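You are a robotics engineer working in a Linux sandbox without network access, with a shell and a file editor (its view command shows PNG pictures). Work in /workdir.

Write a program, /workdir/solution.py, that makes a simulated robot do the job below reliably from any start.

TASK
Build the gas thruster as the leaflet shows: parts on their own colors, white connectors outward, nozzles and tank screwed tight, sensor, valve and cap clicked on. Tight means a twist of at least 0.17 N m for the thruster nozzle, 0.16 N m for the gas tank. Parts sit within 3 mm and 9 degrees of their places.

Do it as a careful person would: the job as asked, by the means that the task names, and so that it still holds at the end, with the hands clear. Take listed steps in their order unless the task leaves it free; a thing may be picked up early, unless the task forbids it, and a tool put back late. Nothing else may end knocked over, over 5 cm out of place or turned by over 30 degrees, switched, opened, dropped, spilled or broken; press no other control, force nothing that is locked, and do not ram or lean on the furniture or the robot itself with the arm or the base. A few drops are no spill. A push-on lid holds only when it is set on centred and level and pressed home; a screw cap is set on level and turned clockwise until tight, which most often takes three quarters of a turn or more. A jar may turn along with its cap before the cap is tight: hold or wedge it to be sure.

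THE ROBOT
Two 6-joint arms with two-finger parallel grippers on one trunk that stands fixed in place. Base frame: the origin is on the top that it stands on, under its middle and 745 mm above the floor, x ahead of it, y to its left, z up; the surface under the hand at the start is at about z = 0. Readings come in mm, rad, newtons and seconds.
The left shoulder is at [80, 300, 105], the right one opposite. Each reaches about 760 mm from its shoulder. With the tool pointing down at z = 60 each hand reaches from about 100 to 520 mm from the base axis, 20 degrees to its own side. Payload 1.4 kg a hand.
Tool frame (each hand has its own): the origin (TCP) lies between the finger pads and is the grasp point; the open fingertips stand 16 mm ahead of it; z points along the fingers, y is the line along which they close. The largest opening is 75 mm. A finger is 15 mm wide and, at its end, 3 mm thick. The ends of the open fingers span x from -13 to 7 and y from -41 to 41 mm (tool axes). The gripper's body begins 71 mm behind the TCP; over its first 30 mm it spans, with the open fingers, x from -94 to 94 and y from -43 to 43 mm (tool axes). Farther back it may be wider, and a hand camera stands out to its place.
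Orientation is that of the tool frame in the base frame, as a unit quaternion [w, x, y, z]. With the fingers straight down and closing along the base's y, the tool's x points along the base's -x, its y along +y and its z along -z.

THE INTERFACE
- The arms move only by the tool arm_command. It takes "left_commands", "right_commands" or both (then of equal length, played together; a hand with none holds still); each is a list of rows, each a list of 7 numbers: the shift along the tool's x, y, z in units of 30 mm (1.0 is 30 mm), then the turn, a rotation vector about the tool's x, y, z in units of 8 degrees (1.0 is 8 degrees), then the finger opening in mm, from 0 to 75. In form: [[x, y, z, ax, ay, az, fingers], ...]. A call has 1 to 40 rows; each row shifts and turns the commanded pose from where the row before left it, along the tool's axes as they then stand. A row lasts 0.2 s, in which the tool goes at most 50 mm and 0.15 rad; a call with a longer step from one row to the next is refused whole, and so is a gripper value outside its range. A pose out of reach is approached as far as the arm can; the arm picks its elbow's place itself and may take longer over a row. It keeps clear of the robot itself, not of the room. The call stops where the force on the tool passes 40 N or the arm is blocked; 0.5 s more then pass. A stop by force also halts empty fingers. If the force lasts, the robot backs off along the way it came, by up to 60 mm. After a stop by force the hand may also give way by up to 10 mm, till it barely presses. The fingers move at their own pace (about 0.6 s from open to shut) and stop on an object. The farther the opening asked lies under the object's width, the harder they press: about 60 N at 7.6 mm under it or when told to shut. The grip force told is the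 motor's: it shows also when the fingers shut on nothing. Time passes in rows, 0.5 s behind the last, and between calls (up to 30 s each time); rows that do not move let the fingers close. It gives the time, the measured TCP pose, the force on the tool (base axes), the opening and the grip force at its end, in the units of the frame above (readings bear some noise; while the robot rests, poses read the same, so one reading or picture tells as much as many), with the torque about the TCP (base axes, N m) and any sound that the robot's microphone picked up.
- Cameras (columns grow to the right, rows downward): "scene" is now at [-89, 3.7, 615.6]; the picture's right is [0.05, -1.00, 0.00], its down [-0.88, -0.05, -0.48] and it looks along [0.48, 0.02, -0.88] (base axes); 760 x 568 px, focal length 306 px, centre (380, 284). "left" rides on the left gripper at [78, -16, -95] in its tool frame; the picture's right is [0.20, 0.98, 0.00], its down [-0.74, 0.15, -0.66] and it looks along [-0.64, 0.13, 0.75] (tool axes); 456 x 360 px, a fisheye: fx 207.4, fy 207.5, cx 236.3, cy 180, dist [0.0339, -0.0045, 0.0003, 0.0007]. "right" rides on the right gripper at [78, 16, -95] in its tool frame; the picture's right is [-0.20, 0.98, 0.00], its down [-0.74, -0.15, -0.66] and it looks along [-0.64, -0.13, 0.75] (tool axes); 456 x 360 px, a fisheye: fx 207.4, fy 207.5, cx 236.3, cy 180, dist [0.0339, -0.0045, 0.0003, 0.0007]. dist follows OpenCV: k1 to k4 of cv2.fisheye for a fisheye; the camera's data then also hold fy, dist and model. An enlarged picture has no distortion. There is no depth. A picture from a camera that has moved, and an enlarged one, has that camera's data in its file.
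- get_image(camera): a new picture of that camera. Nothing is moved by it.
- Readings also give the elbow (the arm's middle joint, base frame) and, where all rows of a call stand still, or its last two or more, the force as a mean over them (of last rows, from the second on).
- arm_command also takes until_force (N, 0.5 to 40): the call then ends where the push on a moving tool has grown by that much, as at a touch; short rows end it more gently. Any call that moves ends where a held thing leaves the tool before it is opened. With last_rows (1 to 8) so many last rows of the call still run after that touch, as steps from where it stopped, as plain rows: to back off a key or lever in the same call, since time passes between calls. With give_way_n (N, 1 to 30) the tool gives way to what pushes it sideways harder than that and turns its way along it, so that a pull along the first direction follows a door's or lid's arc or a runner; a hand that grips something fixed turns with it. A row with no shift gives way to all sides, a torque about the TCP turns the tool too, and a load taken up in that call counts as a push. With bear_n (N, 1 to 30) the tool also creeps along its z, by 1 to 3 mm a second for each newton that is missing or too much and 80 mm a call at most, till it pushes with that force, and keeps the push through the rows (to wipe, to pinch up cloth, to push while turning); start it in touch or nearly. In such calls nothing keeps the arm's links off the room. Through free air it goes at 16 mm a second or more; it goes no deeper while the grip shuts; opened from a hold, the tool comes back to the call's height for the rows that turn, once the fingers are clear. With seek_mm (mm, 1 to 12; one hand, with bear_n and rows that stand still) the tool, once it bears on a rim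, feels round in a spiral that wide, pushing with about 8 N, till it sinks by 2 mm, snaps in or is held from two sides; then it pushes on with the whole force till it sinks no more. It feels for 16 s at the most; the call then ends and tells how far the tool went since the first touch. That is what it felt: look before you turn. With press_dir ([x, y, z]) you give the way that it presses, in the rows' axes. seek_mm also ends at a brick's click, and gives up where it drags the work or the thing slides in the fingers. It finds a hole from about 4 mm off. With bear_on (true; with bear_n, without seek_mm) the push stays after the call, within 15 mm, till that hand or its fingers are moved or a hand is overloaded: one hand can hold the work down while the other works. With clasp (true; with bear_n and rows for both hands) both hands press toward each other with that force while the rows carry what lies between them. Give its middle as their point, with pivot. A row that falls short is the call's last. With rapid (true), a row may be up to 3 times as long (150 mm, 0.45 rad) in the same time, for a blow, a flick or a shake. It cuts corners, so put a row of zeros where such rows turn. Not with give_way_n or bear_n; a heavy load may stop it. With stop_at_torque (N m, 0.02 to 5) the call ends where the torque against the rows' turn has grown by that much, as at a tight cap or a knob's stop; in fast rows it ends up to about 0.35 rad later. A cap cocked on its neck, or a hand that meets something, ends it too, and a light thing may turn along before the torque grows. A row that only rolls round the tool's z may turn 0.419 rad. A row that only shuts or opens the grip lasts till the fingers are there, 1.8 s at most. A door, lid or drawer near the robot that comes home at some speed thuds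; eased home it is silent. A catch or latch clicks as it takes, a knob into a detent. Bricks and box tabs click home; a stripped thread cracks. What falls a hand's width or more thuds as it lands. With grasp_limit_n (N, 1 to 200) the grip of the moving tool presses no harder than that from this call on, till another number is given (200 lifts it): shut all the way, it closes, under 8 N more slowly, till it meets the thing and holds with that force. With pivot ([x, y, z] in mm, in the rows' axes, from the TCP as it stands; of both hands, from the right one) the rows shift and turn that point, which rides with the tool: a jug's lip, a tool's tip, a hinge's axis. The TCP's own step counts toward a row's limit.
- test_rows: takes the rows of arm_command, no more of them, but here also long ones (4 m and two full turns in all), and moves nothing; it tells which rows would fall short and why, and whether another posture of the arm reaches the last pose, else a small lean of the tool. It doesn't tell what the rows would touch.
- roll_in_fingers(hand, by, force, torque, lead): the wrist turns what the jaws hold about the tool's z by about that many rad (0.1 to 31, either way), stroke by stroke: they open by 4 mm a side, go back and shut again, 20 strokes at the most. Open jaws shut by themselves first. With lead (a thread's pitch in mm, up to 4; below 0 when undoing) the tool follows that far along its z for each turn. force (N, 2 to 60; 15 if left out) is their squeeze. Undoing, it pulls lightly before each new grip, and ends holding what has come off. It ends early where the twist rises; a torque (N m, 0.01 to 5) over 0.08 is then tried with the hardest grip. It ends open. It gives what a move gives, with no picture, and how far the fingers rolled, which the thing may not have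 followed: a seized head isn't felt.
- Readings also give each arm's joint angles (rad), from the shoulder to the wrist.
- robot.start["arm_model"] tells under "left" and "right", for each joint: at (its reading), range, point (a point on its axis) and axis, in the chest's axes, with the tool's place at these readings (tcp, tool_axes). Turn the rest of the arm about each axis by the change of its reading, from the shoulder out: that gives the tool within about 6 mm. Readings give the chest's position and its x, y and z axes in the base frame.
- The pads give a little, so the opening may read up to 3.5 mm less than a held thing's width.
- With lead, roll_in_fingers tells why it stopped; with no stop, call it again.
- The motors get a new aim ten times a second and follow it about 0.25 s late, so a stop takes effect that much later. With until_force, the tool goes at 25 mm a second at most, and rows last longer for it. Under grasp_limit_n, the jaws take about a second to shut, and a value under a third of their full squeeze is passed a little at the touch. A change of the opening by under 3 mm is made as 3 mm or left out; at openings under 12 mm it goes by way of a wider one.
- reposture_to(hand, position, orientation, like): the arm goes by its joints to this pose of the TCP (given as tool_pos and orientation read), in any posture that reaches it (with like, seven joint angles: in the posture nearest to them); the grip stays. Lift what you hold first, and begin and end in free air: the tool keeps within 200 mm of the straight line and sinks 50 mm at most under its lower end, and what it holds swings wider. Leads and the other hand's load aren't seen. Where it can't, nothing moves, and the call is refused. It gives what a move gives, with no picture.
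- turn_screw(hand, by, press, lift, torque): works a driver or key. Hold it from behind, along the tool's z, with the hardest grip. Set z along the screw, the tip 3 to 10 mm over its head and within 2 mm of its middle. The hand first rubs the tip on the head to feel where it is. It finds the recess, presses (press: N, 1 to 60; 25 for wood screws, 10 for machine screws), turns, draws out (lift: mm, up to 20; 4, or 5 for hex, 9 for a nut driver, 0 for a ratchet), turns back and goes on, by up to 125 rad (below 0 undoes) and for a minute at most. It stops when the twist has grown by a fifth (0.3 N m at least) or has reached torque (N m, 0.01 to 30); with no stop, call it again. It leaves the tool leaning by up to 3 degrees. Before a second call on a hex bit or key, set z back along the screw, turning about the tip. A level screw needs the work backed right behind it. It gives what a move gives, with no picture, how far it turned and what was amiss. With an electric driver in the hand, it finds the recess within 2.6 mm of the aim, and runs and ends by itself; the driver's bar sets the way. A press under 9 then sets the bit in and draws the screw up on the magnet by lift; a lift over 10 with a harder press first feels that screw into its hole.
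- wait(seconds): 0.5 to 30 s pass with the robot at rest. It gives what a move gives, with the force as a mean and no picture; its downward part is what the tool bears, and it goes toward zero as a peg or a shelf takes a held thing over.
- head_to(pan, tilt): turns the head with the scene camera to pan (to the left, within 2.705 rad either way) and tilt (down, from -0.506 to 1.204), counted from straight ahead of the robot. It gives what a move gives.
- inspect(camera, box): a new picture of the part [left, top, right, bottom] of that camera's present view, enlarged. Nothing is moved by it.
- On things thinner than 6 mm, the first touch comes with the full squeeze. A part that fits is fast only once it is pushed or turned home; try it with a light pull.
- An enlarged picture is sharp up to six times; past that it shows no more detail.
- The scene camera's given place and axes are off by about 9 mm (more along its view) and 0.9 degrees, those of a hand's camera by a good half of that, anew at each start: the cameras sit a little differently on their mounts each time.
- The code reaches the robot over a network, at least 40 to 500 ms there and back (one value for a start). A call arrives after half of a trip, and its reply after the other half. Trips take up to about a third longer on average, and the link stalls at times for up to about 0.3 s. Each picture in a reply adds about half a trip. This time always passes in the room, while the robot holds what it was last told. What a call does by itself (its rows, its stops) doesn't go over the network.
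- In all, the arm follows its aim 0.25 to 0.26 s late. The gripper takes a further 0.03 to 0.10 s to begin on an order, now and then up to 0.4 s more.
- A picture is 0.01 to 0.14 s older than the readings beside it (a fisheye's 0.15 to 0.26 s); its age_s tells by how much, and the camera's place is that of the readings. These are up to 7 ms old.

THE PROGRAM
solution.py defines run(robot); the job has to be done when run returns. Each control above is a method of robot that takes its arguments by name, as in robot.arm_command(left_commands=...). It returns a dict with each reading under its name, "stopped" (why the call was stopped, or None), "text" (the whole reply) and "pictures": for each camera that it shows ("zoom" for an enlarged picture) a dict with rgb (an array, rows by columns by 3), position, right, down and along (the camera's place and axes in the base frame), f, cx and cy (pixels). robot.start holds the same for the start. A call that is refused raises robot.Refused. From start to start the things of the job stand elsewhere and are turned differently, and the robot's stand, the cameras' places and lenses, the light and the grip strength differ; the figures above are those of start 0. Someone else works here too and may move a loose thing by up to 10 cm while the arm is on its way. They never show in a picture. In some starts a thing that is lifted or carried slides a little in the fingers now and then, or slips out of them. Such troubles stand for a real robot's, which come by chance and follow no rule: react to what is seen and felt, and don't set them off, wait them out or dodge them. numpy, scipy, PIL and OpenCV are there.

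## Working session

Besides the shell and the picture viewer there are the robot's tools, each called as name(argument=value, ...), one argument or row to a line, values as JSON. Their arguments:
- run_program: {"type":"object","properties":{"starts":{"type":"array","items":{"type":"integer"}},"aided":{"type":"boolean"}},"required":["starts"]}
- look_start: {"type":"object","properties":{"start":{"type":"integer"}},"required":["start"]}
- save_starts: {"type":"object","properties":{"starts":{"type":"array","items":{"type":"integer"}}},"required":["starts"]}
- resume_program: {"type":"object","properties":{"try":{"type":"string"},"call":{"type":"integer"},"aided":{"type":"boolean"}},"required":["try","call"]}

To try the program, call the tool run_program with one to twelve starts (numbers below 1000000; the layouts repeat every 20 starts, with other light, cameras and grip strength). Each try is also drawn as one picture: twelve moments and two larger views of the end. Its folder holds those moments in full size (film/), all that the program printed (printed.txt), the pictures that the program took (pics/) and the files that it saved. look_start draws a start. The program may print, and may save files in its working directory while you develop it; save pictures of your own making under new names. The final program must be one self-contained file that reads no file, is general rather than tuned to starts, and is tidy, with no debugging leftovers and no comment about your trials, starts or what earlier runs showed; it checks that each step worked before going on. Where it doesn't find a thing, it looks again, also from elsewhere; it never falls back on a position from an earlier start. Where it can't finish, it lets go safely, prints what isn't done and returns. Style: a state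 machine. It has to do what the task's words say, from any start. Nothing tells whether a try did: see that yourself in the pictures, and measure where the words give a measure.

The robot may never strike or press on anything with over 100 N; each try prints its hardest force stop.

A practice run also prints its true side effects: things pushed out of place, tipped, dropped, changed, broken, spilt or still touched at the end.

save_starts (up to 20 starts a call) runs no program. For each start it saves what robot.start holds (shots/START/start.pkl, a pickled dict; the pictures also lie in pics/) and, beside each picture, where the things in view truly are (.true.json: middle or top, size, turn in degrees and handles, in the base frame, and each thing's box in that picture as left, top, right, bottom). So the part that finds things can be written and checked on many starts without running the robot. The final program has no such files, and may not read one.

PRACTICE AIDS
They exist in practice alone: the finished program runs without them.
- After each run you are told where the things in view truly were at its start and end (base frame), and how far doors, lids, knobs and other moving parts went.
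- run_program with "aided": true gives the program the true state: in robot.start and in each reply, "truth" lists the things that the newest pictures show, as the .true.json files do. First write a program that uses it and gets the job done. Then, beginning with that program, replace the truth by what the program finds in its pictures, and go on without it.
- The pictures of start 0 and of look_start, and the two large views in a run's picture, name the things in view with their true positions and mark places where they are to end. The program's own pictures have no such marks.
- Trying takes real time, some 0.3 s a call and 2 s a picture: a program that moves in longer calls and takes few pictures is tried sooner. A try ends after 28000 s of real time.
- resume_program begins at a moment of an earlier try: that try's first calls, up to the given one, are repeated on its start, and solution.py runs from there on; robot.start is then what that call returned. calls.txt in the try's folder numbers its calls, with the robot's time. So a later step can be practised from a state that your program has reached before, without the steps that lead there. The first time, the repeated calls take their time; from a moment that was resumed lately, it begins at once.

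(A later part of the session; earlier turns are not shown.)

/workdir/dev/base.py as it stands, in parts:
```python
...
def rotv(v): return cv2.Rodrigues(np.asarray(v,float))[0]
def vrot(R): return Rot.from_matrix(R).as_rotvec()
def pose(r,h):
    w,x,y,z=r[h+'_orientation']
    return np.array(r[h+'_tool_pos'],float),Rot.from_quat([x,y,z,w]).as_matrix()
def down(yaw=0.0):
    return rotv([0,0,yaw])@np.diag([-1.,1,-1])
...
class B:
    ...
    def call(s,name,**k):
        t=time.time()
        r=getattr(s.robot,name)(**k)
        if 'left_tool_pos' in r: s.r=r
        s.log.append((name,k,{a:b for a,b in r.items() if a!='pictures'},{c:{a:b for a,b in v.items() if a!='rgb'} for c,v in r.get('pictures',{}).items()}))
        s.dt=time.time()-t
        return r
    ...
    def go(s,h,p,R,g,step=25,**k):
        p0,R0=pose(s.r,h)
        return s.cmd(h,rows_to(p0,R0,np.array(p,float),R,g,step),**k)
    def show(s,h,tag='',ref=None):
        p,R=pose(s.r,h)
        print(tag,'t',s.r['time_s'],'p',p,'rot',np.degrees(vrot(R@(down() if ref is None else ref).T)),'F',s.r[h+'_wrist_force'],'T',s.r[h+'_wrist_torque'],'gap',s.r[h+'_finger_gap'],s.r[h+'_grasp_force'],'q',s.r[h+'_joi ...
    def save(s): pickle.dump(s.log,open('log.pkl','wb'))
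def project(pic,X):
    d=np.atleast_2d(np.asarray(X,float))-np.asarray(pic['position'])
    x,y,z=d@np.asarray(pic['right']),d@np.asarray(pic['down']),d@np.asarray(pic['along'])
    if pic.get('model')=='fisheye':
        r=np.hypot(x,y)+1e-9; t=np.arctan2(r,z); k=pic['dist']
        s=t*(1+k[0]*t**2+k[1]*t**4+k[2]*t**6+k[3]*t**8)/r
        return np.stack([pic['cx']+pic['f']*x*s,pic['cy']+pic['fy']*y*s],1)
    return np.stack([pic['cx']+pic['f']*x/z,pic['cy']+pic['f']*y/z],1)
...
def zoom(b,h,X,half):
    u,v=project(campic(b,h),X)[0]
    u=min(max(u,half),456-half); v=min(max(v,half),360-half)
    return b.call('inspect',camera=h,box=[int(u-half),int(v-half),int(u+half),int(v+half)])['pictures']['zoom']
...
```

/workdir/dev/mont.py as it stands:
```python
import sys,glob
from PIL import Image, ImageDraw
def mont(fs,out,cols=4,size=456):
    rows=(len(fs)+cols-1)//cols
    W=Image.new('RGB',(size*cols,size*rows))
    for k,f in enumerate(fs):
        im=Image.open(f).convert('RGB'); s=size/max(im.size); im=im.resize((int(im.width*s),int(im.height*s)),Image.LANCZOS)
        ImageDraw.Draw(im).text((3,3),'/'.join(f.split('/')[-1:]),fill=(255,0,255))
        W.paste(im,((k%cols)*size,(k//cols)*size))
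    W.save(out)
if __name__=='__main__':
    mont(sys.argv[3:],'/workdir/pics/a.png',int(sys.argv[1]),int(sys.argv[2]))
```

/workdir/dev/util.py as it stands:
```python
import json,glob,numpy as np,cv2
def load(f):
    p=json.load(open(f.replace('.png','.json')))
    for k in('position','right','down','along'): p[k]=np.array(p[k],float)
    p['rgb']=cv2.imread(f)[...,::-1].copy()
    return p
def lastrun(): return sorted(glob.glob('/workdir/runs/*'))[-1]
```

View /workdir/pics/a.png

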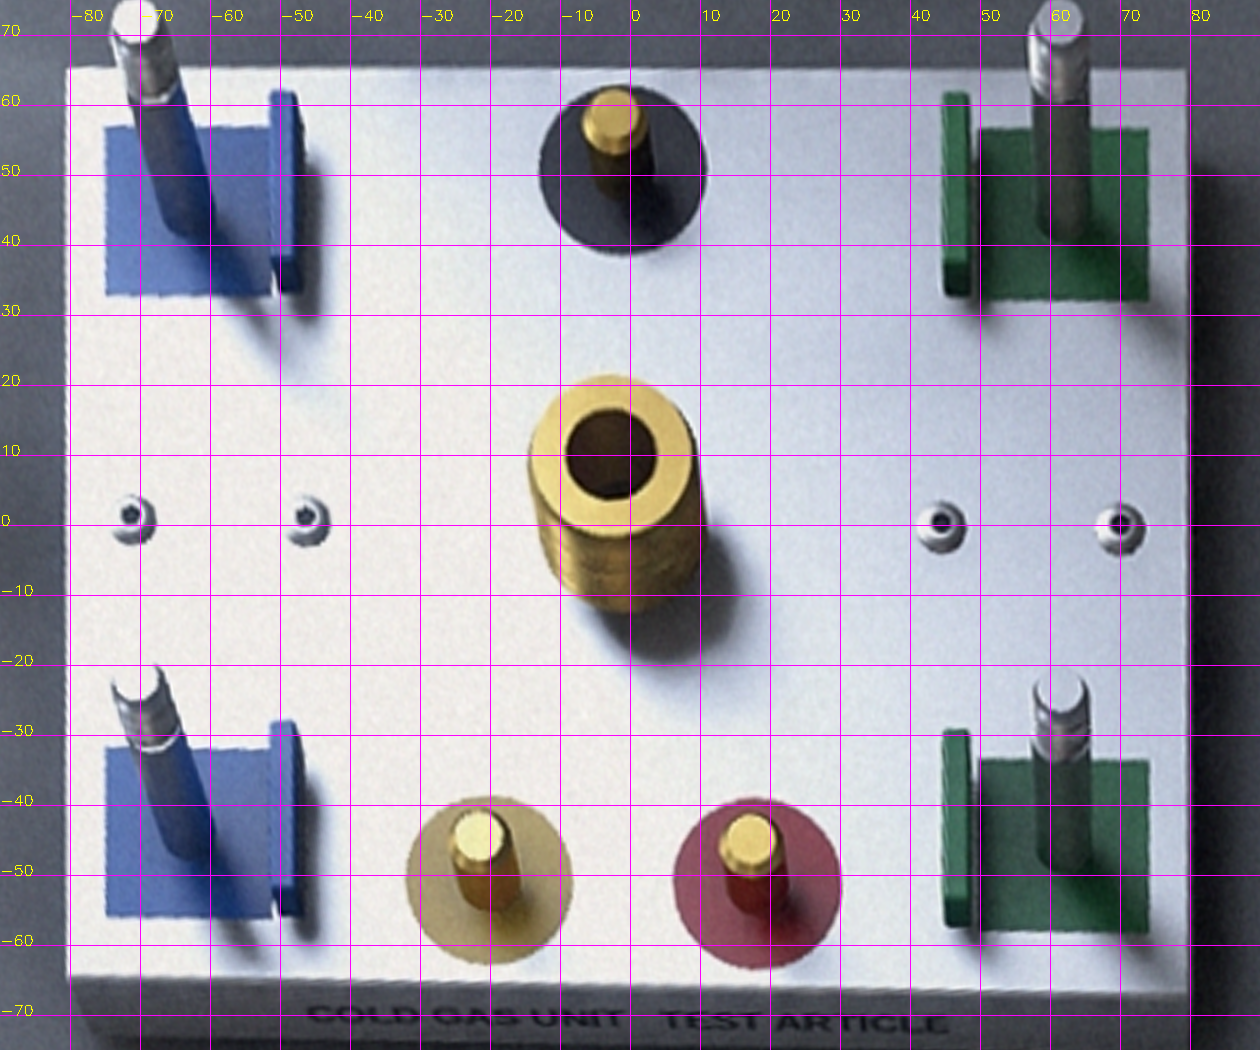

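```bash
cd /workdir; cat > dev/e3.py <<'E'
def run(robot):
    b=B(robot)
    T={}
    for t in robot.start['truth']: T.setdefault(t['name'],[]).append(t)
    def views(h,t,half,specs):
        c=np.array(t['centre'],float); base=np.array([60,300 if h=='left' else -300,0])
        az=np.arctan2(c[1]-base[1],c[0]-base[0])
        p,R=pose(b.r,h); b.go(h,[p[0],p[1],125],R,75,step=35)
        b.go(h,[c[0],c[1],125],down(az),75,step=35) if t['name']!='gas tank' else None
        for dyaw,tilt,back,z in specs:
            R=down(az+np.radians(dyaw))@rotv([0,np.radians(-tilt),0])
            p=np.array([c[0],c[1],z])+back*down(az+np.radians(dyaw))[:,0]
            b.go(h,p,R,75); b.call('wait',seconds=0.7); b.show(h,t['name'],R)
            zoom(b,h,c,half)
    S=[(0,0,0,55),(60,0,0,55),(0,25,25,50),(0,0,-60,60)]
    views('left',T['blue valve coil'][0],40,S)
    views('left',T['thruster nozzle'][0],40,S)
    views('left',T['bronze filter'][0],40,S)
    views('left',T['relief valve'][0],40,S)
    views('left',T['pressure sensor'][0],40,S[:3])
    p,R=pose(b.r,'left'); b.go('left',[p[0],p[1],125],R,75); b.go('left',[300,350,125],down(),75)
    views('right',T['heater collar'][0],60,S[:3])
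    views('right',T['fill port cap'][0],40,S)
    views('right',T['green valve coil'][1],40,S)
    b.go('right',[270,-259,135],down(),75)
    views('right',T['gas tank'][0],70,[(0,0,0,130),(40,0,0,130),(-40,0,10,125)])
    p=b.call('get_image',camera='scene')['pictures']['scene']
    u,v=project(p,[155,-185,49])[0]
    b.go('right',[350,-350,135],down(),75)
    b.call('inspect',camera='scene',box=[int(u-60),int(v-45),int(u+60),int(v+45)])
    b.call('inspect',camera='scene',box=[180,190,300,280])
    b.save()
E
cat dev/base.py dev/e3.py > solution.py
```

```text
(no output)
```

run_program(
  starts=[0],
  aided=true,
)

```text
start 0: the program ran to its end; ended at 141 s after 123 calls; force stops 0; side effects: none; picture: runs/005_start0/film.png
truly, at the start (base frame, mm): thruster manifold middle [353.0, 74.0, 24.0], turned -91.0 degrees; blue valve coil middle [364.0, 248.0, 12.0], turned 1.0 degrees; blue valve coil middle [210.0, 10.0, 12.0], turned 163.0 degrees; green valve coil middle [465.0, 48.0, 12.0], turned 161.0 degrees; green valve coil middle [270.0, -259.0, 12.0], turned 58.0 degrees; bronze filter middle [425.0, 430.0, 18.0], turned -13.0 degrees; heater collar middle [441.0, -151.0, 14.0], turned -121.0 degrees; thruster nozzle middle [317.0, 300.0, 17.0], turned -169.0 degrees; thruster nozzle middle [245.0, 369.0, 17.0], turned 15.0 degrees; thruster nozzle middle [160.0, -58.0, 17.0], turned -139.0 degrees; thruster nozzle middle [424.0, -313.0, 17.0], turned -108.0 degrees; gas tank middle [155.0, -185.0, 49.0], turned 10.0 degrees; pressure sensor middle [482.0, 146.0, 17.0], turned 150.0 degrees; relief valve middle [380.0, 190.0, 14.0], turned -137.0 degrees; fill port cap middle [304.0, -82.0, 10.0], turned -146.0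 degrees; leaflet middle [620.0, 101.0, 133.0], turned -89.0 degrees
truly, at the end (base frame, mm): thruster manifold middle [353.0, 74.0, 24.0], turned -91.0 degrees; blue valve coil middle [364.0, 248.0, 12.0], turned 1.0 degrees; blue valve coil middle [210.0, 10.0, 12.0], turned 163.0 degrees; green valve coil middle [465.0, 48.0, 12.0], turned 161.0 degrees; green valve coil middle [270.0, -259.0, 12.0], turned 58.0 degrees; bronze filter middle [425.0, 430.0, 18.0], turned -13.0 degrees; heater collar middle [441.0, -151.0, 14.0], turned -121.0 degrees; thruster nozzle middle [317.0, 300.0, 17.0], turned -169.0 degrees; thruster nozzle middle [245.0, 369.0, 17.0], turned 15.0 degrees; thruster nozzle middle [160.0, -58.0, 17.0], turned -139.0 degrees; thruster nozzle middle [424.0, -313.0, 17.0], turned -108.0 degrees; gas tank middle [155.0, -185.0, 49.0], turned 10.0 degrees; pressure sensor middle [482.0, 146.0, 17.0], turned 150.0 degrees; relief valve middle [380.0, 190.0, 14.0], turned -137.0 degrees; fill port cap middle [304.0, -82.0, 10.0], turned -146.0 degrees; yellow plug middle [293.0, -638.0, 7.0], turned -90.0 degrees
.03] gap 75.0 0.0 q [0.379, 0.756, 0.0, 1.061, 1.328, 1.571, 0.007] None dt 0.78
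heater collar t 88.5 p [ 441.6 -153.    50.8] rot [-0.27  0.67 -0.28] F [1.8, 1.0, 1.1] T [0.0, 0.02, 0.0] gap 75.0 0.1 q [0.456, 0.67, 0.0, 1.225, 1.258, 1.571, -0.96] None dt 1.50
heater collar t 92.5 p [ 416.4 -157.8   50.9] rot [ 0.27 -0.36  0.64] F [-0.2, -0.1, -0.3] T [0.06, -0.01, 0.01] gap 75.0 0.1 q [0.379, 0.229, 0.0, 1.887, 0.585, 1.567, -0.005] None dt 0.67
fill port cap t 97.9 p [303.5 -82.2  58.4] rot [ 0.21  0.08 -0.3 ] F [-0.3, 0.2, 1.1] T [-0.06, -0.02, 0.01] gap 75.0 0.1 q [0.728, 0.401, 0.0, 1.606, 1.133, 1.567, 0.005] None dt 0.66
fill port cap t 101.7 p [303.3 -82.5  51.1] rot [-0.46  0.52 -0.33] F [1.1, 1.2, 0.2] T [0.0, 0.03, -0.01] gap 75.0 0.0 q [0.838, 0.344, 0.0, 1.717, 1.093, 1.569, -0.935] None dt 0.92
fill port cap t 105.7 p [285.2 -97.9  50.5] rot [ 0.28 -0.07  1.03] F [1.4, 2.0, -0.7] T [-0.03, 0.02, 0.01] gap 75.0 0.1 q [0.728, -0.072, 0.0, 2.213, 0.559, 1.559, -0.016] None dt 1.49
fill port cap t 108.5 p [349.8 -42.4  63.9] rot [ 0.53 -0.41 -0.2 ] F [-2.3, -2.3, -0.9] T [0.04, 0.04, 0.03] gap 75.0 0.1 q [0.726, 0.637, 0.0, 1.223, 1.271, 1.569, -0.002] None dt 0.78
green valve coil t 114.1 p [ 269.  -258.1   55.6] rot [0.11 0.01 0.2 ] F [-0.1, 0.8, 0.7] T [-0.01, -0.01, -0.01] gap 75.0 0.0 q [0.195, -0.017, 0.0, 2.122, 1.037, 1.569, 0.0] None dt 0.99
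green valve coil t 117.9 p [ 271.6 -259.7   53. ] rot [ 0.09  0.07 -0.33] F [1.8, 0.7, 0.4] T [0.0, -0.03, -0.02] gap 75.0 0.0 q [0.346, -0.077, 0.0, 2.189, 1.03, 1.567, -0.888] None dt 0.98
green valve coil t 121.5 p [ 250.9 -262.    51. ] rot [-4.55  5.04 15.32] F [1.3, 0.4, 1.0] T [0.0, 0.03, 0.03] gap 75.0 0.1 q [0.222, -0.428, 0.0, 2.45, 0.789, 1.536, -0.243] None dt 0.89
green valve coil t 124.2 p [ 329.  -247.1   59. ] rot [ 0.48 -0.18 -0.14] F [-1.6, -0.8, -0.5] T [0.0, -0.01, 0.01] gap 75.0 0.0 q [0.19, 0.201, 0.0, 1.868, 1.068, 1.564, 0.0] None dt 0.76
gas tank t 130.1 p [ 156.3 -185.   130.3] rot [ 0.4  -0.32 -0.28] F [0.0, -0.4, 0.3] T [0.06, 0.01, 0.01] gap 75.0 0.2 q [0.873, -0.307, 0.0, 2.061, 1.379, 1.569, -0.002] None dt 0.73
gas tank t 133.3 p [ 155.4 -184.   130.3] rot [-0.16 -0.   -0.28] F [1.2, 0.2, 1.6] T [0.05, 0.0, -0.03] gap 75.0 0.0 q [1.035, -0.328, 0.0, 2.077, 1.395, 1.571, -0.541] None dt 1.29
gas tank t 137.7 p [ 145.5 -187.9  125.7] rot [0.11 0.01 0.81] F [0.2, 0.9, 1.9] T [-0.02, 0.01, 0.03] gap 75.0 0.0 q [0.752, -0.37, 0.0, 2.121, 1.389, 1.569, 0.557] None dt 0.82
```

```bash
cd /workdir; R=$(ls -d runs/*/ | tail -1); cut -c1-200 $R/printed.txt | head -50; python3 dev/mont.py 6 340 $R/pics/*zoom.png
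```

```text
blue valve coil t 4.2 p [364.6 248.5  58.6] rot [-0.37 -0.31 -0.05] F [-0.3, 1.1, 0.5] T [0.0, 0.03, -0.02] gap 75.0 0.1 q [0.166, 0.328, 0.0, 1.705, 1.101, 1.566, -0.003] None dt 0.61
blue valve coil t 8.0 p [361.8 245.1  50.6] rot [ 0.63  0.55 -0.39] F [1.5, 0.1, -0.2] T [0.01, 0.02, -0.02] gap 75.0 0.0 q [0.068, 0.271, 0.0, 1.815, 1.066, 1.581, 0.939] None dt 1.16
blue valve coil t 12.1 p [341.  254.3  50.5] rot [ 0.13 -0.16  0.57] F [2.1, 0.6, 0.0] T [0.01, 0.01, 0.03] gap 75.0 0.0 q [0.162, -0.14, 0.0, 2.272, 0.571, 1.576, 0.003] None dt 0.73
blue valve coil t 14.9 p [422.8 237.5  60.3] rot [-0.03 -0.34 -0.05] F [-3.1, 0.4, -0.9] T [-0.02, -0.05, 0.01] gap 75.0 0.0 q [0.171, 0.56, 0.0, 1.361, 1.215, 1.571, 0.002] None dt 0.59
thruster nozzle t 20.1 p [317.6 302.9  57.5] rot [-0.23 -0.23  0.34] F [1.0, -0.1, 2.1] T [0.01, 0.03, 0.04] gap 75.0 0.0 q [-0.012, 0.141, 0.0, 1.943, 1.051, 1.567, -0.009] None dt 0.78
thruster nozzle t 24.0 p [315.8 300.5  52.2] rot [-0.13  0.45 -0.41] F [0.9, -0.5, 0.2] T [0.02, -0.03, -0.01] gap 75.0 0.1 q [-0.138, 0.082, 0.0, 2.033, 1.033, 1.569, 0.902] None dt 1.20
thruster nozzle t 28.0 p [291.9 300.9  50.6] rot [ 0.12 -0.18  0.5 ] F [0.2, 0.9, 0.6] T [0.02, 0.0, -0.01] gap 75.0 0.0 q [-0.002, -0.367, 0.0, 2.436, 0.63, 1.574, 0.003] None dt 0.68
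thruster nozzle t 30.8 p [376.3 299.2  60.6] rot [ 0.11 -0.46 -0.46] F [-3.1, -0.5, -1.2] T [0.02, -0.03, -0.04] gap 75.0 0.0 q [0.003, 0.354, 0.0, 1.662, 1.119, 1.573, -0.003] None dt 0.70
bronze filter t 35.9 p [425.7 430.1  55.2] rot [-0.04  0.23  0.43] F [-0.9, -0.2, -0.2] T [-0.02, 0.0, -0.02] gap 75.0 0.1 q [-0.342, 0.658, 0.0, 1.227, 1.26, 1.571, 0.005] None dt 0.66
bronze filter t 39.7 p [425.  427.5  53. ] rot [-0.29  0.35 -0.48] F [-1.5, -1.5, -0.4] T [0.06, 0.01, 0.0] gap 75.0 0.1 q [-0.429, 0.569, 0.0, 1.379, 1.203, 1.571, 0.951] None dt 1.16
bronze filter t 43.7 p [401.8 424.5  50.2] rot [ 0.14 -0.08  0.6 ] F [2.3, 1.3, 1.2] T [-0.01, 0.04, 0.02] gap 75.0 0.0 q [-0.347, 0.159, 0.0, 1.972, 0.569, 1.574, 0.003] None dt 0.75
bronze filter t 46.5 p [480.8 449.4  60.8] rot [ 0.21 -0.55  0.09] F [-3.9, -1.2, -1.9] T [0.02, -0.01, 0.04] gap 75.0 0.1 q [-0.342, 0.991, 0.0, 0.611, 1.527, 1.573, 0.003] None dt 0.66
relief valve t 52.3 p [380.1 189.4  58.9] rot [-0.02 -0.11 -0.03] F [0.1, 0.5, 0.7] T [-0.06, 0.01, 0.01] gap 75.0 0.0 q [0.333, 0.447, 0.0, 1.538, 1.155, 1.571, 0.002] None dt 0.66
relief valve t 56.1 p [379.4 188.6  52.6] rot [ 0.31  0.48 -0.17] F [1.9, -1.3, 0.2] T [-0.02, 0.02, -0.01] gap 75.0 0.1 q [0.23, 0.386, 0.0, 1.655, 1.114, 1.574, 0.944] None dt 0.66
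relief valve t 60.2 p [355.8 201.1  49.7] rot [-0.04 -0.28  0.35] F [1.8, 0.3, 0.2] T [-0.02, 0.03, 0.05] gap 75.0 0.0 q [0.323, -0.035, 0.0, 2.18, 0.553, 1.571, -0.002] None dt 0.59
relief valve t 63.0 p [436.9 170.   63.4] rot [-0.28 -0.3  -0.03] F [-3.2, 1.7, -0.6] T [-0.01, -0.02, 0.01] gap 75.0 0.1 q [0.332, 0.693, 0.0, 1.134, 1.307, 1.569, -0.002] None dt 1.02
pressure sensor t 67.8 p [480.2 148.6  58.8] rot [-0.12 -0.68  0.35] F [-6.4, 2.1, -0.5] T [-0.06, -0.16, 0.05] gap 75.0 0.0 q [0.346, 0.99, 0.0, 0.623, 1.517, 1.573, 0.002] None dt 0.90
pressure sensor t 71.6 p [481.1 138.7  48.5] rot [-0.53  0.78 -1.41] F [3.3, -2.2, 1.2] T [0.04, -0.13, -0.08] gap 75.0 0.0 q [0.281, 0.894, 0.0, 0.846, 1.412, 1.557, 0.953] None dt 0.99
pressure sensor t 75.6 p [460.6 159.9  46.5] rot [0.94 0.14 1.62] F [2.9, -1.4, 0.3] T [0.02, 0.01, 0.03] gap 75.0 0.0 q [0.344, 0.393, 0.0, 1.681, 0.639, 1.592, 0.014] None dt 1.28
heater collar t 84.6 p [ 439.6 -149.2   55.1] rot [-0.16  0.2  -0.04] F [-1.2, -1.6, -0.7] T [0.05, 0.04, -0.03] gap 75.0 0.0 q [0.379, 0.756, 0.0, 1.061, 1.328, 1.571, 0.007] None dt 0.78
heater collar t 88.5 p [ 441.6 -153.    50.8] rot [-0.27  0.67 -0.28] F [1.8, 1.0, 1.1] T [0.0, 0.02, 0.0] gap 75.0 0.1 q [0.456, 0.67, 0.0, 1.225, 1.258, 1.571, -0.96] None dt 1.50
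heater collar t 92.5 p [ 416.4 -157.8   50.9] rot [ 0.27 -0.36  0.64] F [-0.2, -0.1, -0.3] T [0.06, -0.01, 0.01] gap 75.0 0.1 q [0.379, 0.229, 0.0, 1.887, 0.585, 1.567, -0.005] None dt 0.67
fill port cap t 97.9 p [303.5 -82.2  58.4] rot [ 0.21  0.08 -0.3 ] F [-0.3, 0.2, 1.1] T [-0.06, -0.02, 0.01] gap 75.0 0.1 q [0.728, 0.401, 0.0, 1.606, 1.133, 1.567, 0.005] None dt 0.66
fill port cap t 101.7 p [303.3 -82.5  51.1] rot [-0.46  0.52 -0.33] F [1.1, 1.2, 0.2] T [0.0, 0.03, -0.01] gap 75.0 0.0 q [0.838, 0.344, 0.0, 1.717, 1.093, 1.569, -0.935] None dt 0.92
fill port cap t 105.7 p [285.2 -97.9  50.5] rot [ 0.28 -0.07  1.03] F [1.4, 2.0, -0.7] T [-0.03, 0.02, 0.01] gap 75.0 0.1 q [0.728, -0.072, 0.0, 2.213, 0.559, 1.559, -0.016] None dt 1.49
fill port cap t 108.5 p [349.8 -42.4  63.9] rot [ 0.53 -0.41 -0.2 ] F [-2.3, -2.3, -0.9] T [0.04, 0.04, 0.03] gap 75.0 0.1 q [0.726, 0.637, 0.0, 1.223, 1.271, 1.569, -0.002] None dt 0.78
green valve coil t 114.1 p [ 269.  -258.1   55.6] rot [0.11 0.01 0.2 ] F [-0.1, 0.8, 0.7] T [-0.01, -0.01, -0.01] gap 75.0 0.0 q [0.195, -0.017, 0.0, 2.122, 1.037, 1.569, 0.0] None dt 0.99
green valve coil t 117.9 p [ 271.6 -259.7   53. ] rot [ 0.09  0.07 -0.33] F [1.8, 0.7, 0.4] T [0.0, -0.03, -0.02] gap 75.0 0.0 q [0.346, -0.077, 0.0, 2.189, 1.03, 1.567, -0.888] None dt 0.98
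green valve coil t 121.5 p [ 250.9 -262.    51. ] rot [-4.55  5.04 15.32] F [1.3, 0.4, 1.0] T [0.0, 0.03, 0.03] gap 75.0 0.1 q [0.222, -0.428, 0.0, 2.45, 0.789, 1.536, -0.243] None dt 0.89
green valve coil t 124.2 p [ 329.  -247.1   59. ] rot [ 0.48 -0.18 -0.14] F [-1.6, -0.8, -0.5] T [0.0, -0.01, 0.01] gap 75.0 0.0 q [0.19, 0.201, 0.0, 1.868, 1.068, 1.564, 0.0] None dt 0.76
gas tank t 130.1 p [ 156.3 -185.   130.3] rot [ 0.4  -0.32 -0.28] F [0.0, -0.4, 0.3] T [0.06, 0.01, 0.01] gap 75.0 0.2 q [0.873, -0.307, 0.0, 2.061, 1.379, 1.569, -0.002] None dt 0.73
gas tank t 133.3 p [ 155.4 -184.   130.3] rot [-0.16 -0.   -0.28] F [1.2, 0.2, 1.6] T [0.05, 0.0, -0.03] gap 75.0 0.0 q [1.035, -0.328, 0.0, 2.077, 1.395, 1.571, -0.541] None dt 1.29
gas tank t 137.7 p [ 145.5 -187.9  125.7] rot [0.11 0.01 0.81] F [0.2, 0.9, 1.9] T [-0.02, 0.01, 0.03] gap 75.0 0.0 q [0.752, -0.37, 0.0, 2.121, 1.389, 1.569, 0.557] None dt 0.82
```

View /workdir/pics/a.png

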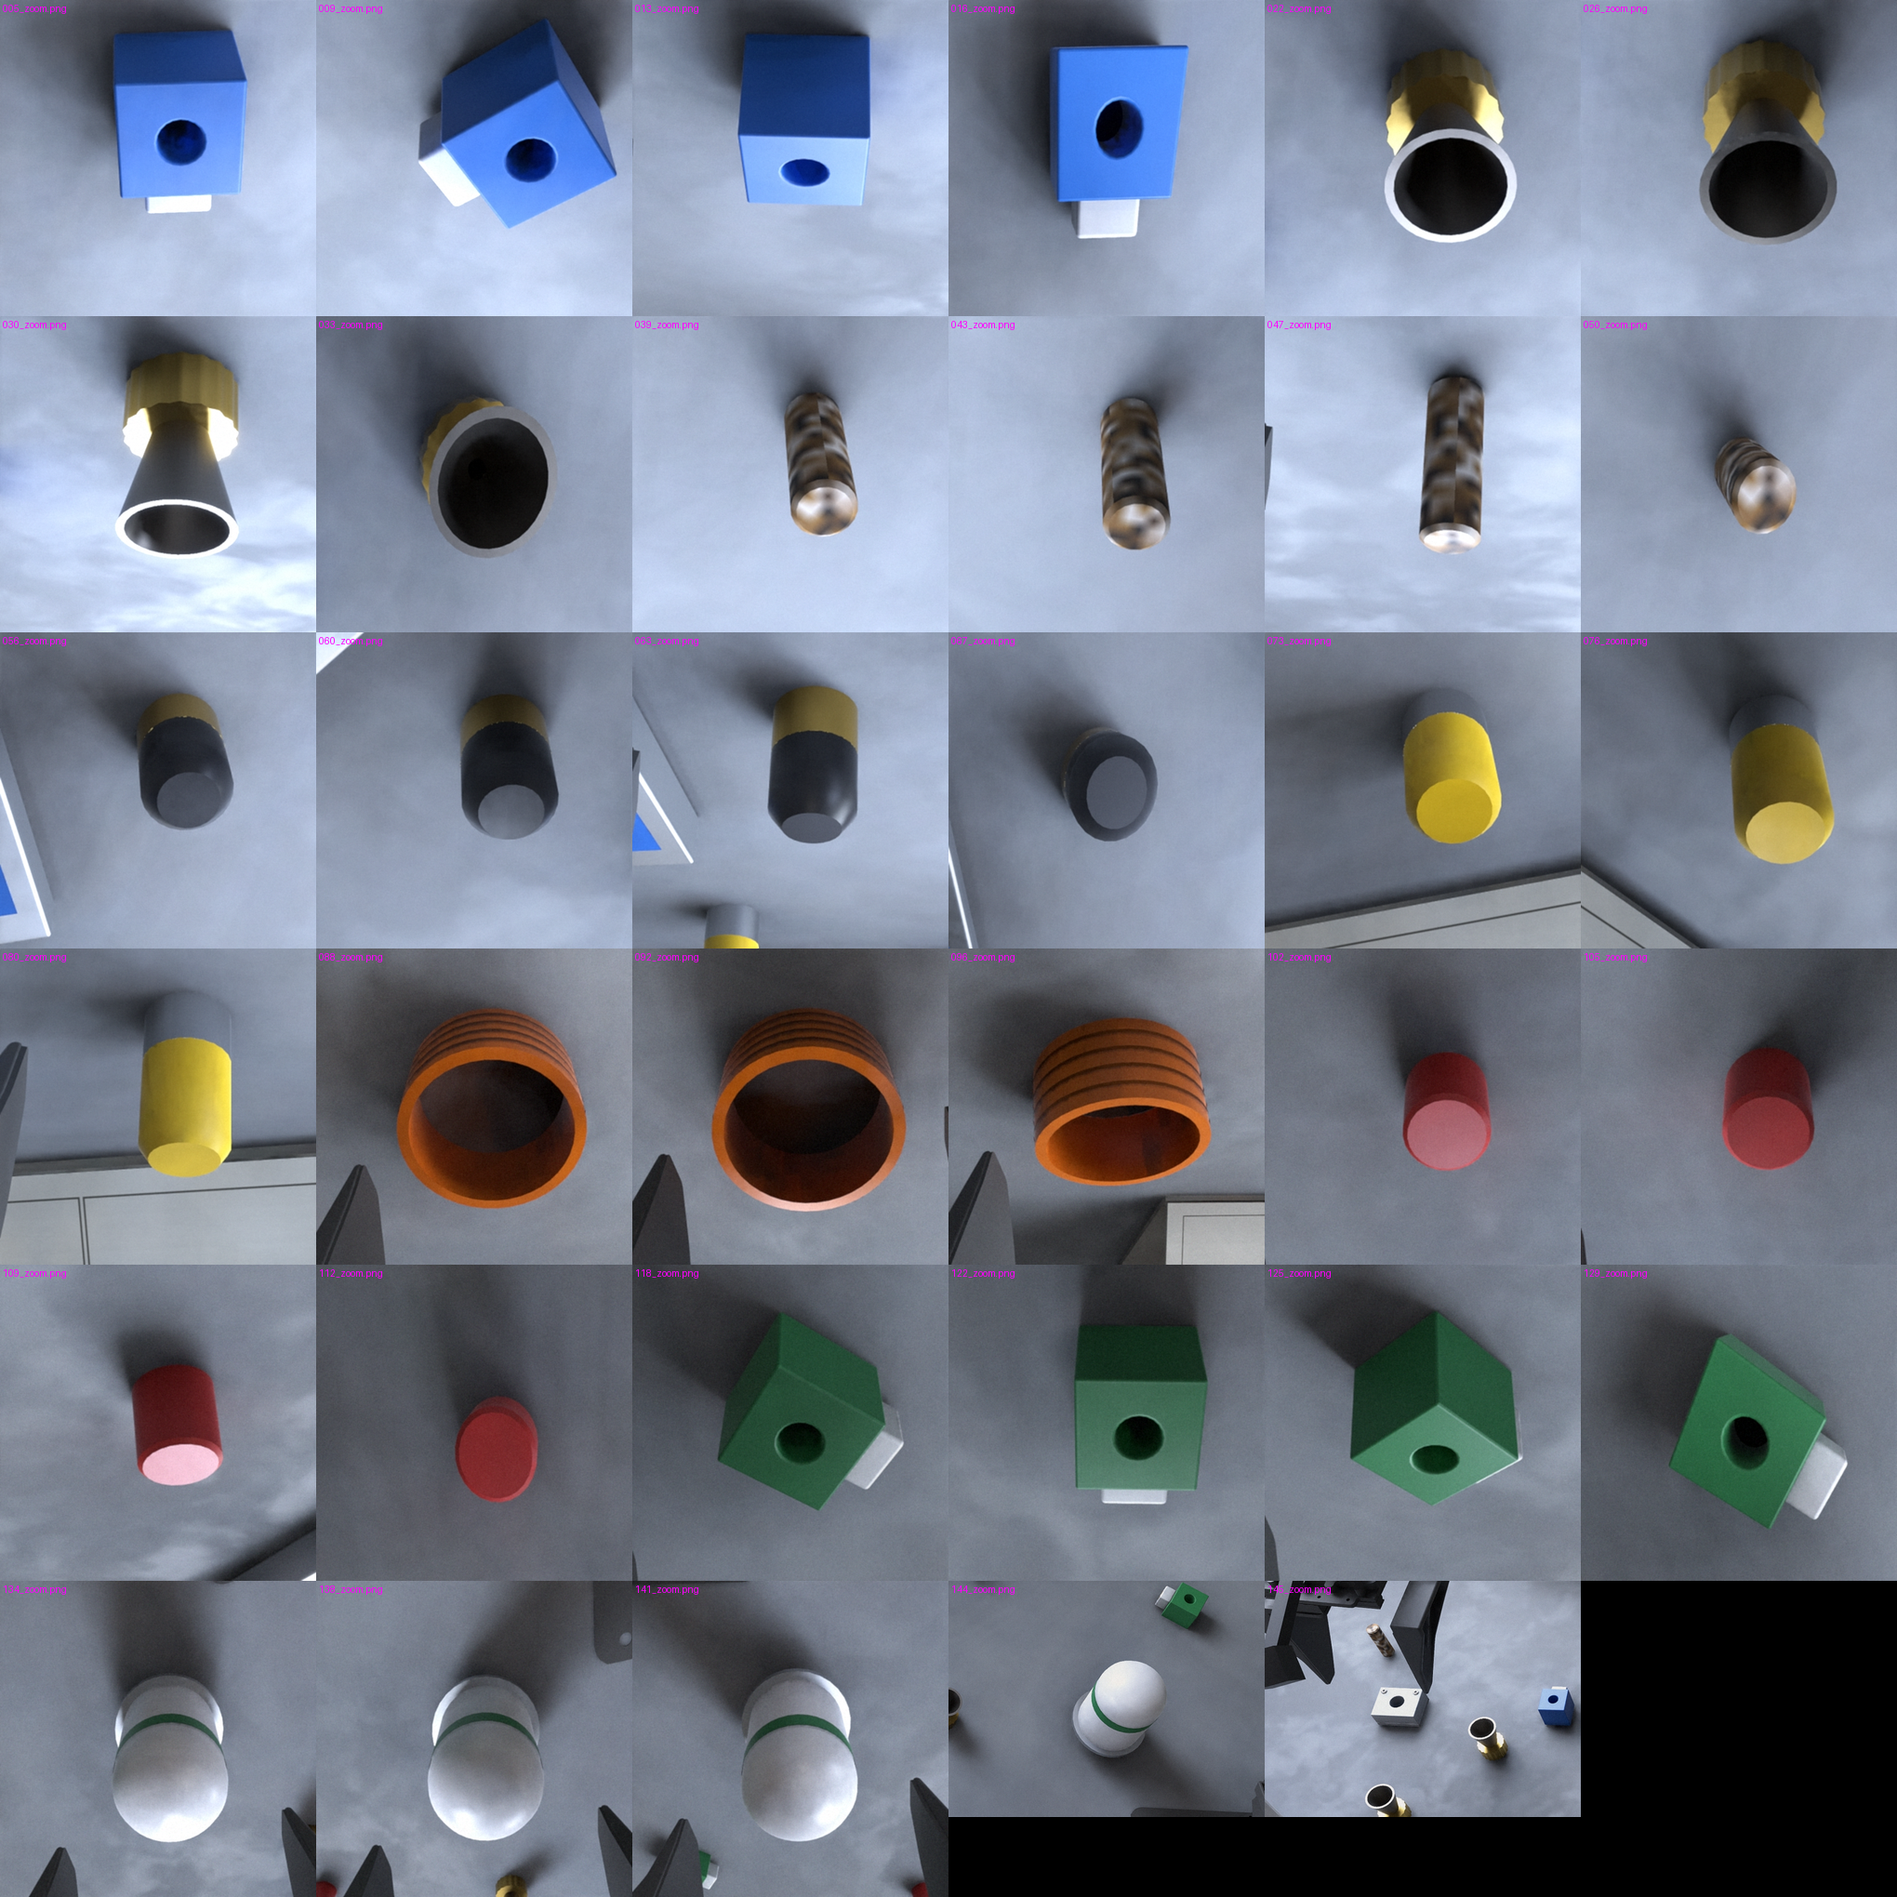

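```bash
cd /workdir; cat > dev/geo0.py <<'E'
import sys; sys.path.insert(0,'/workdir/dev')
from util import *; from base import *
from scipy.optimize import least_squares
from scipy.ndimage import gaussian_filter1d
CH={'any':None,'blue':[-1,0,1],'green':[-.7,1,-.3],'red':[1,-.7,-.3],'yellow':[.6,.4,-1],'dark':[-.33,-.33,-.33],'bright':[.33,.33,.33]}
def circle(c,r,kind,n=24,a0=0,a1=360):
    a=np.radians(np.linspace(a0,a1,n,endpoint=False)); o=np.stack([np.cos(a),np.sin(a),0*a],1)
    return [(np.array(c)+r*k,np.array([-k[1],k[0],0]),k,kind) for k in o]
def line(a,b,out,kind,n=8):
    a,b=np.array(a,float),np.array(b,float); t=(b-a)/np.linalg.norm(b-a)
    return [(a+(b-a)*(i+.5)/n,t,np.array(out,float),kind) for i in range(n)]
def measure(pic,P,N,kinds,rng):
    dist=np.linalg.norm(P-pic['position'],axis=1)
    u=project(pic,P); du=project(pic,P+0.1*N)-u; ppm=np.linalg.norm(du,axis=1)/.1; n=du/ppm[:,None]/.1
    s=np.arange(-rng-3,rng+3.1,0.5)
    im=pic.setdefault('f32',cv2.GaussianBlur(pic['rgb'].astype(np.float32),(0,0),0.8))
    pr=0
    for k in(-1.5,0,1.5):
        x=(u[:,0,None]+n[:,0,None]*s-k*n[:,1,None]+PX).astype(np.float32); y=(u[:,1,None]+n[:,1,None]*s+k*n[:,0,None]+PX).astype(np.float32)
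        pr=pr+cv2.remap(im,x,y,cv2.INTER_LINEAR,borderMode=cv2.BORDER_REPLICATE)/3
    g=gaussian_filter1d(pr,1.5,axis=1,order=1)*2
    sc=np.linalg.norm(g,axis=2)/1.7
    for i,k in enumerate(kinds):
        if CH[k] is not None: sc[i]=-g[i]@np.array(CH[k])
    sc=sc[:,5:-5]; s=s[5:-5]
    j=np.argmax((sc*np.exp(-.5*(s/rng/.8)**2))[:,1:-1],1)+1
    i=np.arange(len(j))
    for _ in range(3):
        j=np.clip(j+(sc[i,np.minimum(j+1,len(s)-1)]>sc[i,j])-(sc[i,j-1]>sc[i,j]),1,len(s)-2)
    a,b,c=sc[i,j-1],sc[i,j],sc[i,j+1]
    off=s[j]+0.5*np.clip(0.5*(a-c)/np.minimum(a-2*b+c,-1e-6),-1,1)
    H,W=im.shape[:2]
    ok=(b>2.0)&(u[:,0]>3)&(u[:,0]<W-3)&(u[:,1]>3)&(u[:,1]<H-3)
    return u,n,off,ok,b
PX=-0.5
def place(model,R,t,pic):
    P=np.array([m[0] for m in model])@R.T+t; T=np.array([m[1] for m in model])@R.T; O=np.array([m[2] for m in model])@R.T
    N=np.cross(T,P-pic['position']); N/=np.linalg.norm(N,axis=1)[:,None]; N*=np.sign((N*O).sum(1))[:,None]
    return P,N,[m[3] for m in model]
def manifold(g):
    m=[]; z=0
    for sx,k in((-1,'blue'),(1,'green')):
        for sy in(-1,1):
            x,y,w=sx*g['sx'],sy*g['sy'],g['pw']
            m+=line([x+sx*w,y-w,z],[x+sx*w,y+w,z],[sx,0,0],k,10)
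            for s in(-1,1): m+=line([x-sx*w*.6,y+s*w,z],[x+sx*w,y+s*w,z],[0,s,0],k,8)
            m+=circle([x,y,g['sh']],g['str'],'any',12)
            m+=line([sx*g['fx'],y-11,g['fh']],[sx*g['fx'],y+11,g['fh']],[-sx,0,0],'any',6)
    for c,k in(([0,g['ky']],'dark'),([-g['yx'],-g['dy']],'yellow'),([g['rx'],-g['dy']],'red')):
        m+=circle([*c,0],g['dr'],k,32); m+=circle([*c,g['uh']],g['ur'],'any',12)
    m+=circle([0,0,g['bh']],g['br'],'any',32)+circle([0,0,g['bh']],g['hr'],'any',24)
    for x in(-g['s2'],-g['s1'],g['s1'],g['s2']): m+=circle([x,0,g['sz']],g['sr'],'dark',8)
    for s in(-1,1):
        m+=line([-78,s*g['ey'],0],[78,s*g['ey'],0],[0,s,0],'bright',30)+line([s*g['ex'],-63,0],[s*g['ex'],63,0],[s,0,0],'bright',24)
    return m
G=dict(sx=62,sy=45,pw=12,sh=35,str=2.8,fx=45.5,fh=7,ky=51,yx=19,rx=19,dy=51,dr=12,uh=9,ur=2.8,bh=16,br=12,hr=6.5,s1=45,s2=70.5,sz=1.5,sr=1.5,ex=80,ey=65)
def fitpose(pic,model,R,t,rngs=(25,15,8,5,3,3)):
    for rng in rngs:
        P,N,k=place(model,R,t,pic); u,n,off,ok,b=measure(pic,P,N,k,rng)
        ppm=np.linalg.norm(project(pic,P+.1*N)-u,axis=1)/.1
        J=np.hstack([N,np.cross(P-t,N)])*ppm[:,None]; w=ok*1.
        for it in range(8):
            x=np.linalg.solve(J.T@(J*w[:,None])+1e-3*np.eye(6),J.T@(w*off)); r=off-J@x
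            w=ok/(1+(r/(rng*.2))**2)**2
        R=rotv(x[3:])@R; t=t+x[:3]
    return R,t,(u,n,off,ok,w)
def draw(pic,u,n,off,ok,w,S=2):
    im=cv2.resize(pic['rgb'],None,fx=S,fy=S,interpolation=cv2.INTER_CUBIC)
    for a,b,c,d in zip(u,u+n*off[:,None],ok,w):
        if np.abs(a).max()<3000: cv2.circle(im,tuple(np.int32((a+PX+.5)*S)),1,(255,0,255) if d>.3 else (0,255,255),-1)
    return im
if __name__=='__main__':
    fs=sorted(glob.glob('runs/004_start0/pics/*zoom.png'))[:16]
    pics=[load(f) for f in fs]; poses=[]
    R0=rotv([0,0,np.radians(-91)]); t0=np.array([353,74,12.])
    ims=[]
    for i,p in enumerate(pics):
        if i%2==0: R,t,res=fitpose(p,manifold(G),R0,t0,(25,25,20,15,10,8,5,3,3))
        else: R,t,res=fitpose(p,manifold(G),R,t,(8,5,3,3))
        poses.append((R,t))
    keys=[k for k in G if k not in('ex','ey')]+['ey']
    for rnd in range(5):
        data=[]
        for p,(R,t) in zip(pics,poses):
            P,N,k=place(manifold(G),R,t,p); u,n,off,ok,b=measure(p,P,N,k,4 if rnd<3 else 3)
            data.append((u+n*off[:,None],n,ok))
        def res(x):
            g=dict(G); g.update(zip(keys,x)); M=np.array([m[0] for m in manifold(g)]); out=[]
            for i,(p,(R,t),(q,n,ok)) in enumerate(zip(pics,poses,data)):
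                y=x[len(keys)+6*i:][:6]
                out.append((((project(p,M@(rotv(y[3:]/100)@R).T+t+y[:3])-q)*n).sum(1))[ok])
            return np.concatenate(out)
        r=least_squares(res,[G[k] for k in keys]+[0]*6*len(pics),loss='cauchy',f_scale=0.5,max_nfev=8)
        G.update(zip(keys,r.x)); poses=[(rotv(y[3:]/100)@R,t+y[:3]) for (R,t),y in zip(poses,r.x[len(keys):].reshape(-1,6))]
        print(np.median(abs(r.fun)),{k:round(float(v),2) for k,v in G.items()})
    for i,(p,(R,t)) in enumerate(zip(pics,poses)):
        R,t,res=fitpose(p,manifold(G),R,t,(3,3)); print(i,t-t0,np.degrees(vrot(R@R0.T)),res[4].sum().round())
        ims.append(draw(p,*res))
    cv2.imwrite('pics/a.png',np.vstack([np.hstack(ims[:2]),np.hstack(ims[4:6])])[...,::-1])
E
time python3 dev/geo0.py
```

```text
0.2768746863298173 {'sx': 62.37, 'sy': 44.33, 'pw': 12.04, 'sh': 32.81, 'str': 2.96, 'fx': 45.79, 'fh': 5.84, 'ky': 50.51, 'yx': 18.98, 'rx': 19.36, 'dy': 50.47, 'dr': 12.01, 'uh': 10.26, 'ur': 3.28, 'bh': 14.61, 'br': 11.33, 'hr': 6.39, 's1': 45.41, 's2': 70.41, 'sz': 1.36, 'sr': 1.29, 'ex': 80.0, 'ey': 65.02}
0.21405836575640189 {'sx': 62.29, 'sy': 44.28, 'pw': 12.02, 'sh': 33.08, 'str': 3.02, 'fx': 45.79, 'fh': 5.72, 'ky': 50.37, 'yx': 19.05, 'rx': 19.17, 'dy': 50.3, 'dr': 12.0, 'uh': 10.04, 'ur': 3.31, 'bh': 13.97, 'br': 11.13, 'hr': 6.41, 's1': 45.25, 's2': 70.33, 'sz': 1.31, 'sr': 1.34, 'ex': 80.0, 'ey': 64.87}
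0.20500109901411054 {'sx': 62.28, 'sy': 44.26, 'pw': 12.02, 'sh': 33.06, 'str': 3.02, 'fx': 45.79, 'fh': 5.67, 'ky': 50.35, 'yx': 19.05, 'rx': 19.15, 'dy': 50.28, 'dr': 12.0, 'uh': 10.04, 'ur': 3.31, 'bh': 14.0, 'br': 11.12, 'hr': 6.4, 's1': 45.23, 's2': 70.32, 'sz': 1.3, 'sr': 1.36, 'ex': 80.0, 'ey': 64.85}
0.20024663621074204 {'sx': 62.28, 'sy': 44.26, 'pw': 12.02, 'sh': 33.07, 'str': 3.02, 'fx': 45.8, 'fh': 5.64, 'ky': 50.36, 'yx': 19.05, 'rx': 19.15, 'dy': 50.28, 'dr': 12.0, 'uh': 10.03, 'ur': 3.31, 'bh': 14.01, 'br': 11.11, 'hr': 6.4, 's1': 45.24, 's2': 70.32, 'sz': 1.32, 'sr': 1.35, 'ex': 80.0, 'ey': 64.85}
0.19960892233198285 {'sx': 62.28, 'sy': 44.26, 'pw': 12.02, 'sh': 33.07, 'str': 3.02, 'fx': 45.8, 'fh': 5.65, 'ky': 50.36, 'yx': 19.05, 'rx': 19.15, 'dy': 50.28, 'dr': 12.0, 'uh': 10.03, 'ur': 3.31, 'bh': 14.01, 'br': 11.11, 'hr': 6.4, 's1': 45.24, 's2': 70.32, 'sz': 1.33, 'sr': 1.35, 'ex': 80.0, 'ey': 64.85}
0 [-5.19  4.32 -1.24] [-2.81  1.96  2.58] 312.0
1 [-5.3   4.25 -1.32] [-2.98  2.11  2.52] 171.0
2 [-9.61  0.05  0.7 ] [-2.74  1.72  2.64] 332.0
3 [-9.61 -0.06  0.36] [-2.72  1.8   2.6 ] 166.0
4 [-1.4  -0.17 -3.16] [-2.85  2.51  2.37] 322.0
5 [-1.49 -0.23 -3.11] [-3.05  2.54  2.32] 153.0
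6 [-5.14  4.56 -1.47] [-2.99  1.94  2.65] 317.0
7 [-5.16  4.51 -1.59] [-2.96  1.99  2.63] 125.0
8 [-5.    3.72 -1.46] [-2.82  1.98  2.65] 299.0
9 [-5.04  3.61 -1.66] [-3.07  2.06  2.59] 215.0
10 [-3.32  2.22 -2.78] [-3.28  1.95  1.43] 297.0
11 [-3.29  2.13 -2.91] [-3.41  1.98  1.4 ] 112.0
12 [-3.11  4.05 -2.98] [-2.84  2.41  2.34] 327.0
13 [-3.15  3.91 -3.26] [-2.94  2.43  2.27] 124.0
14 [-6.91  3.34  0.39] [-2.84  1.76  2.66] 318.0
15 [-6.94  3.22  0.3 ] [-2.84  1.85  2.62] 140.0
real	0m10.959s
user	0m15.269s
sys	0m0.264s
```

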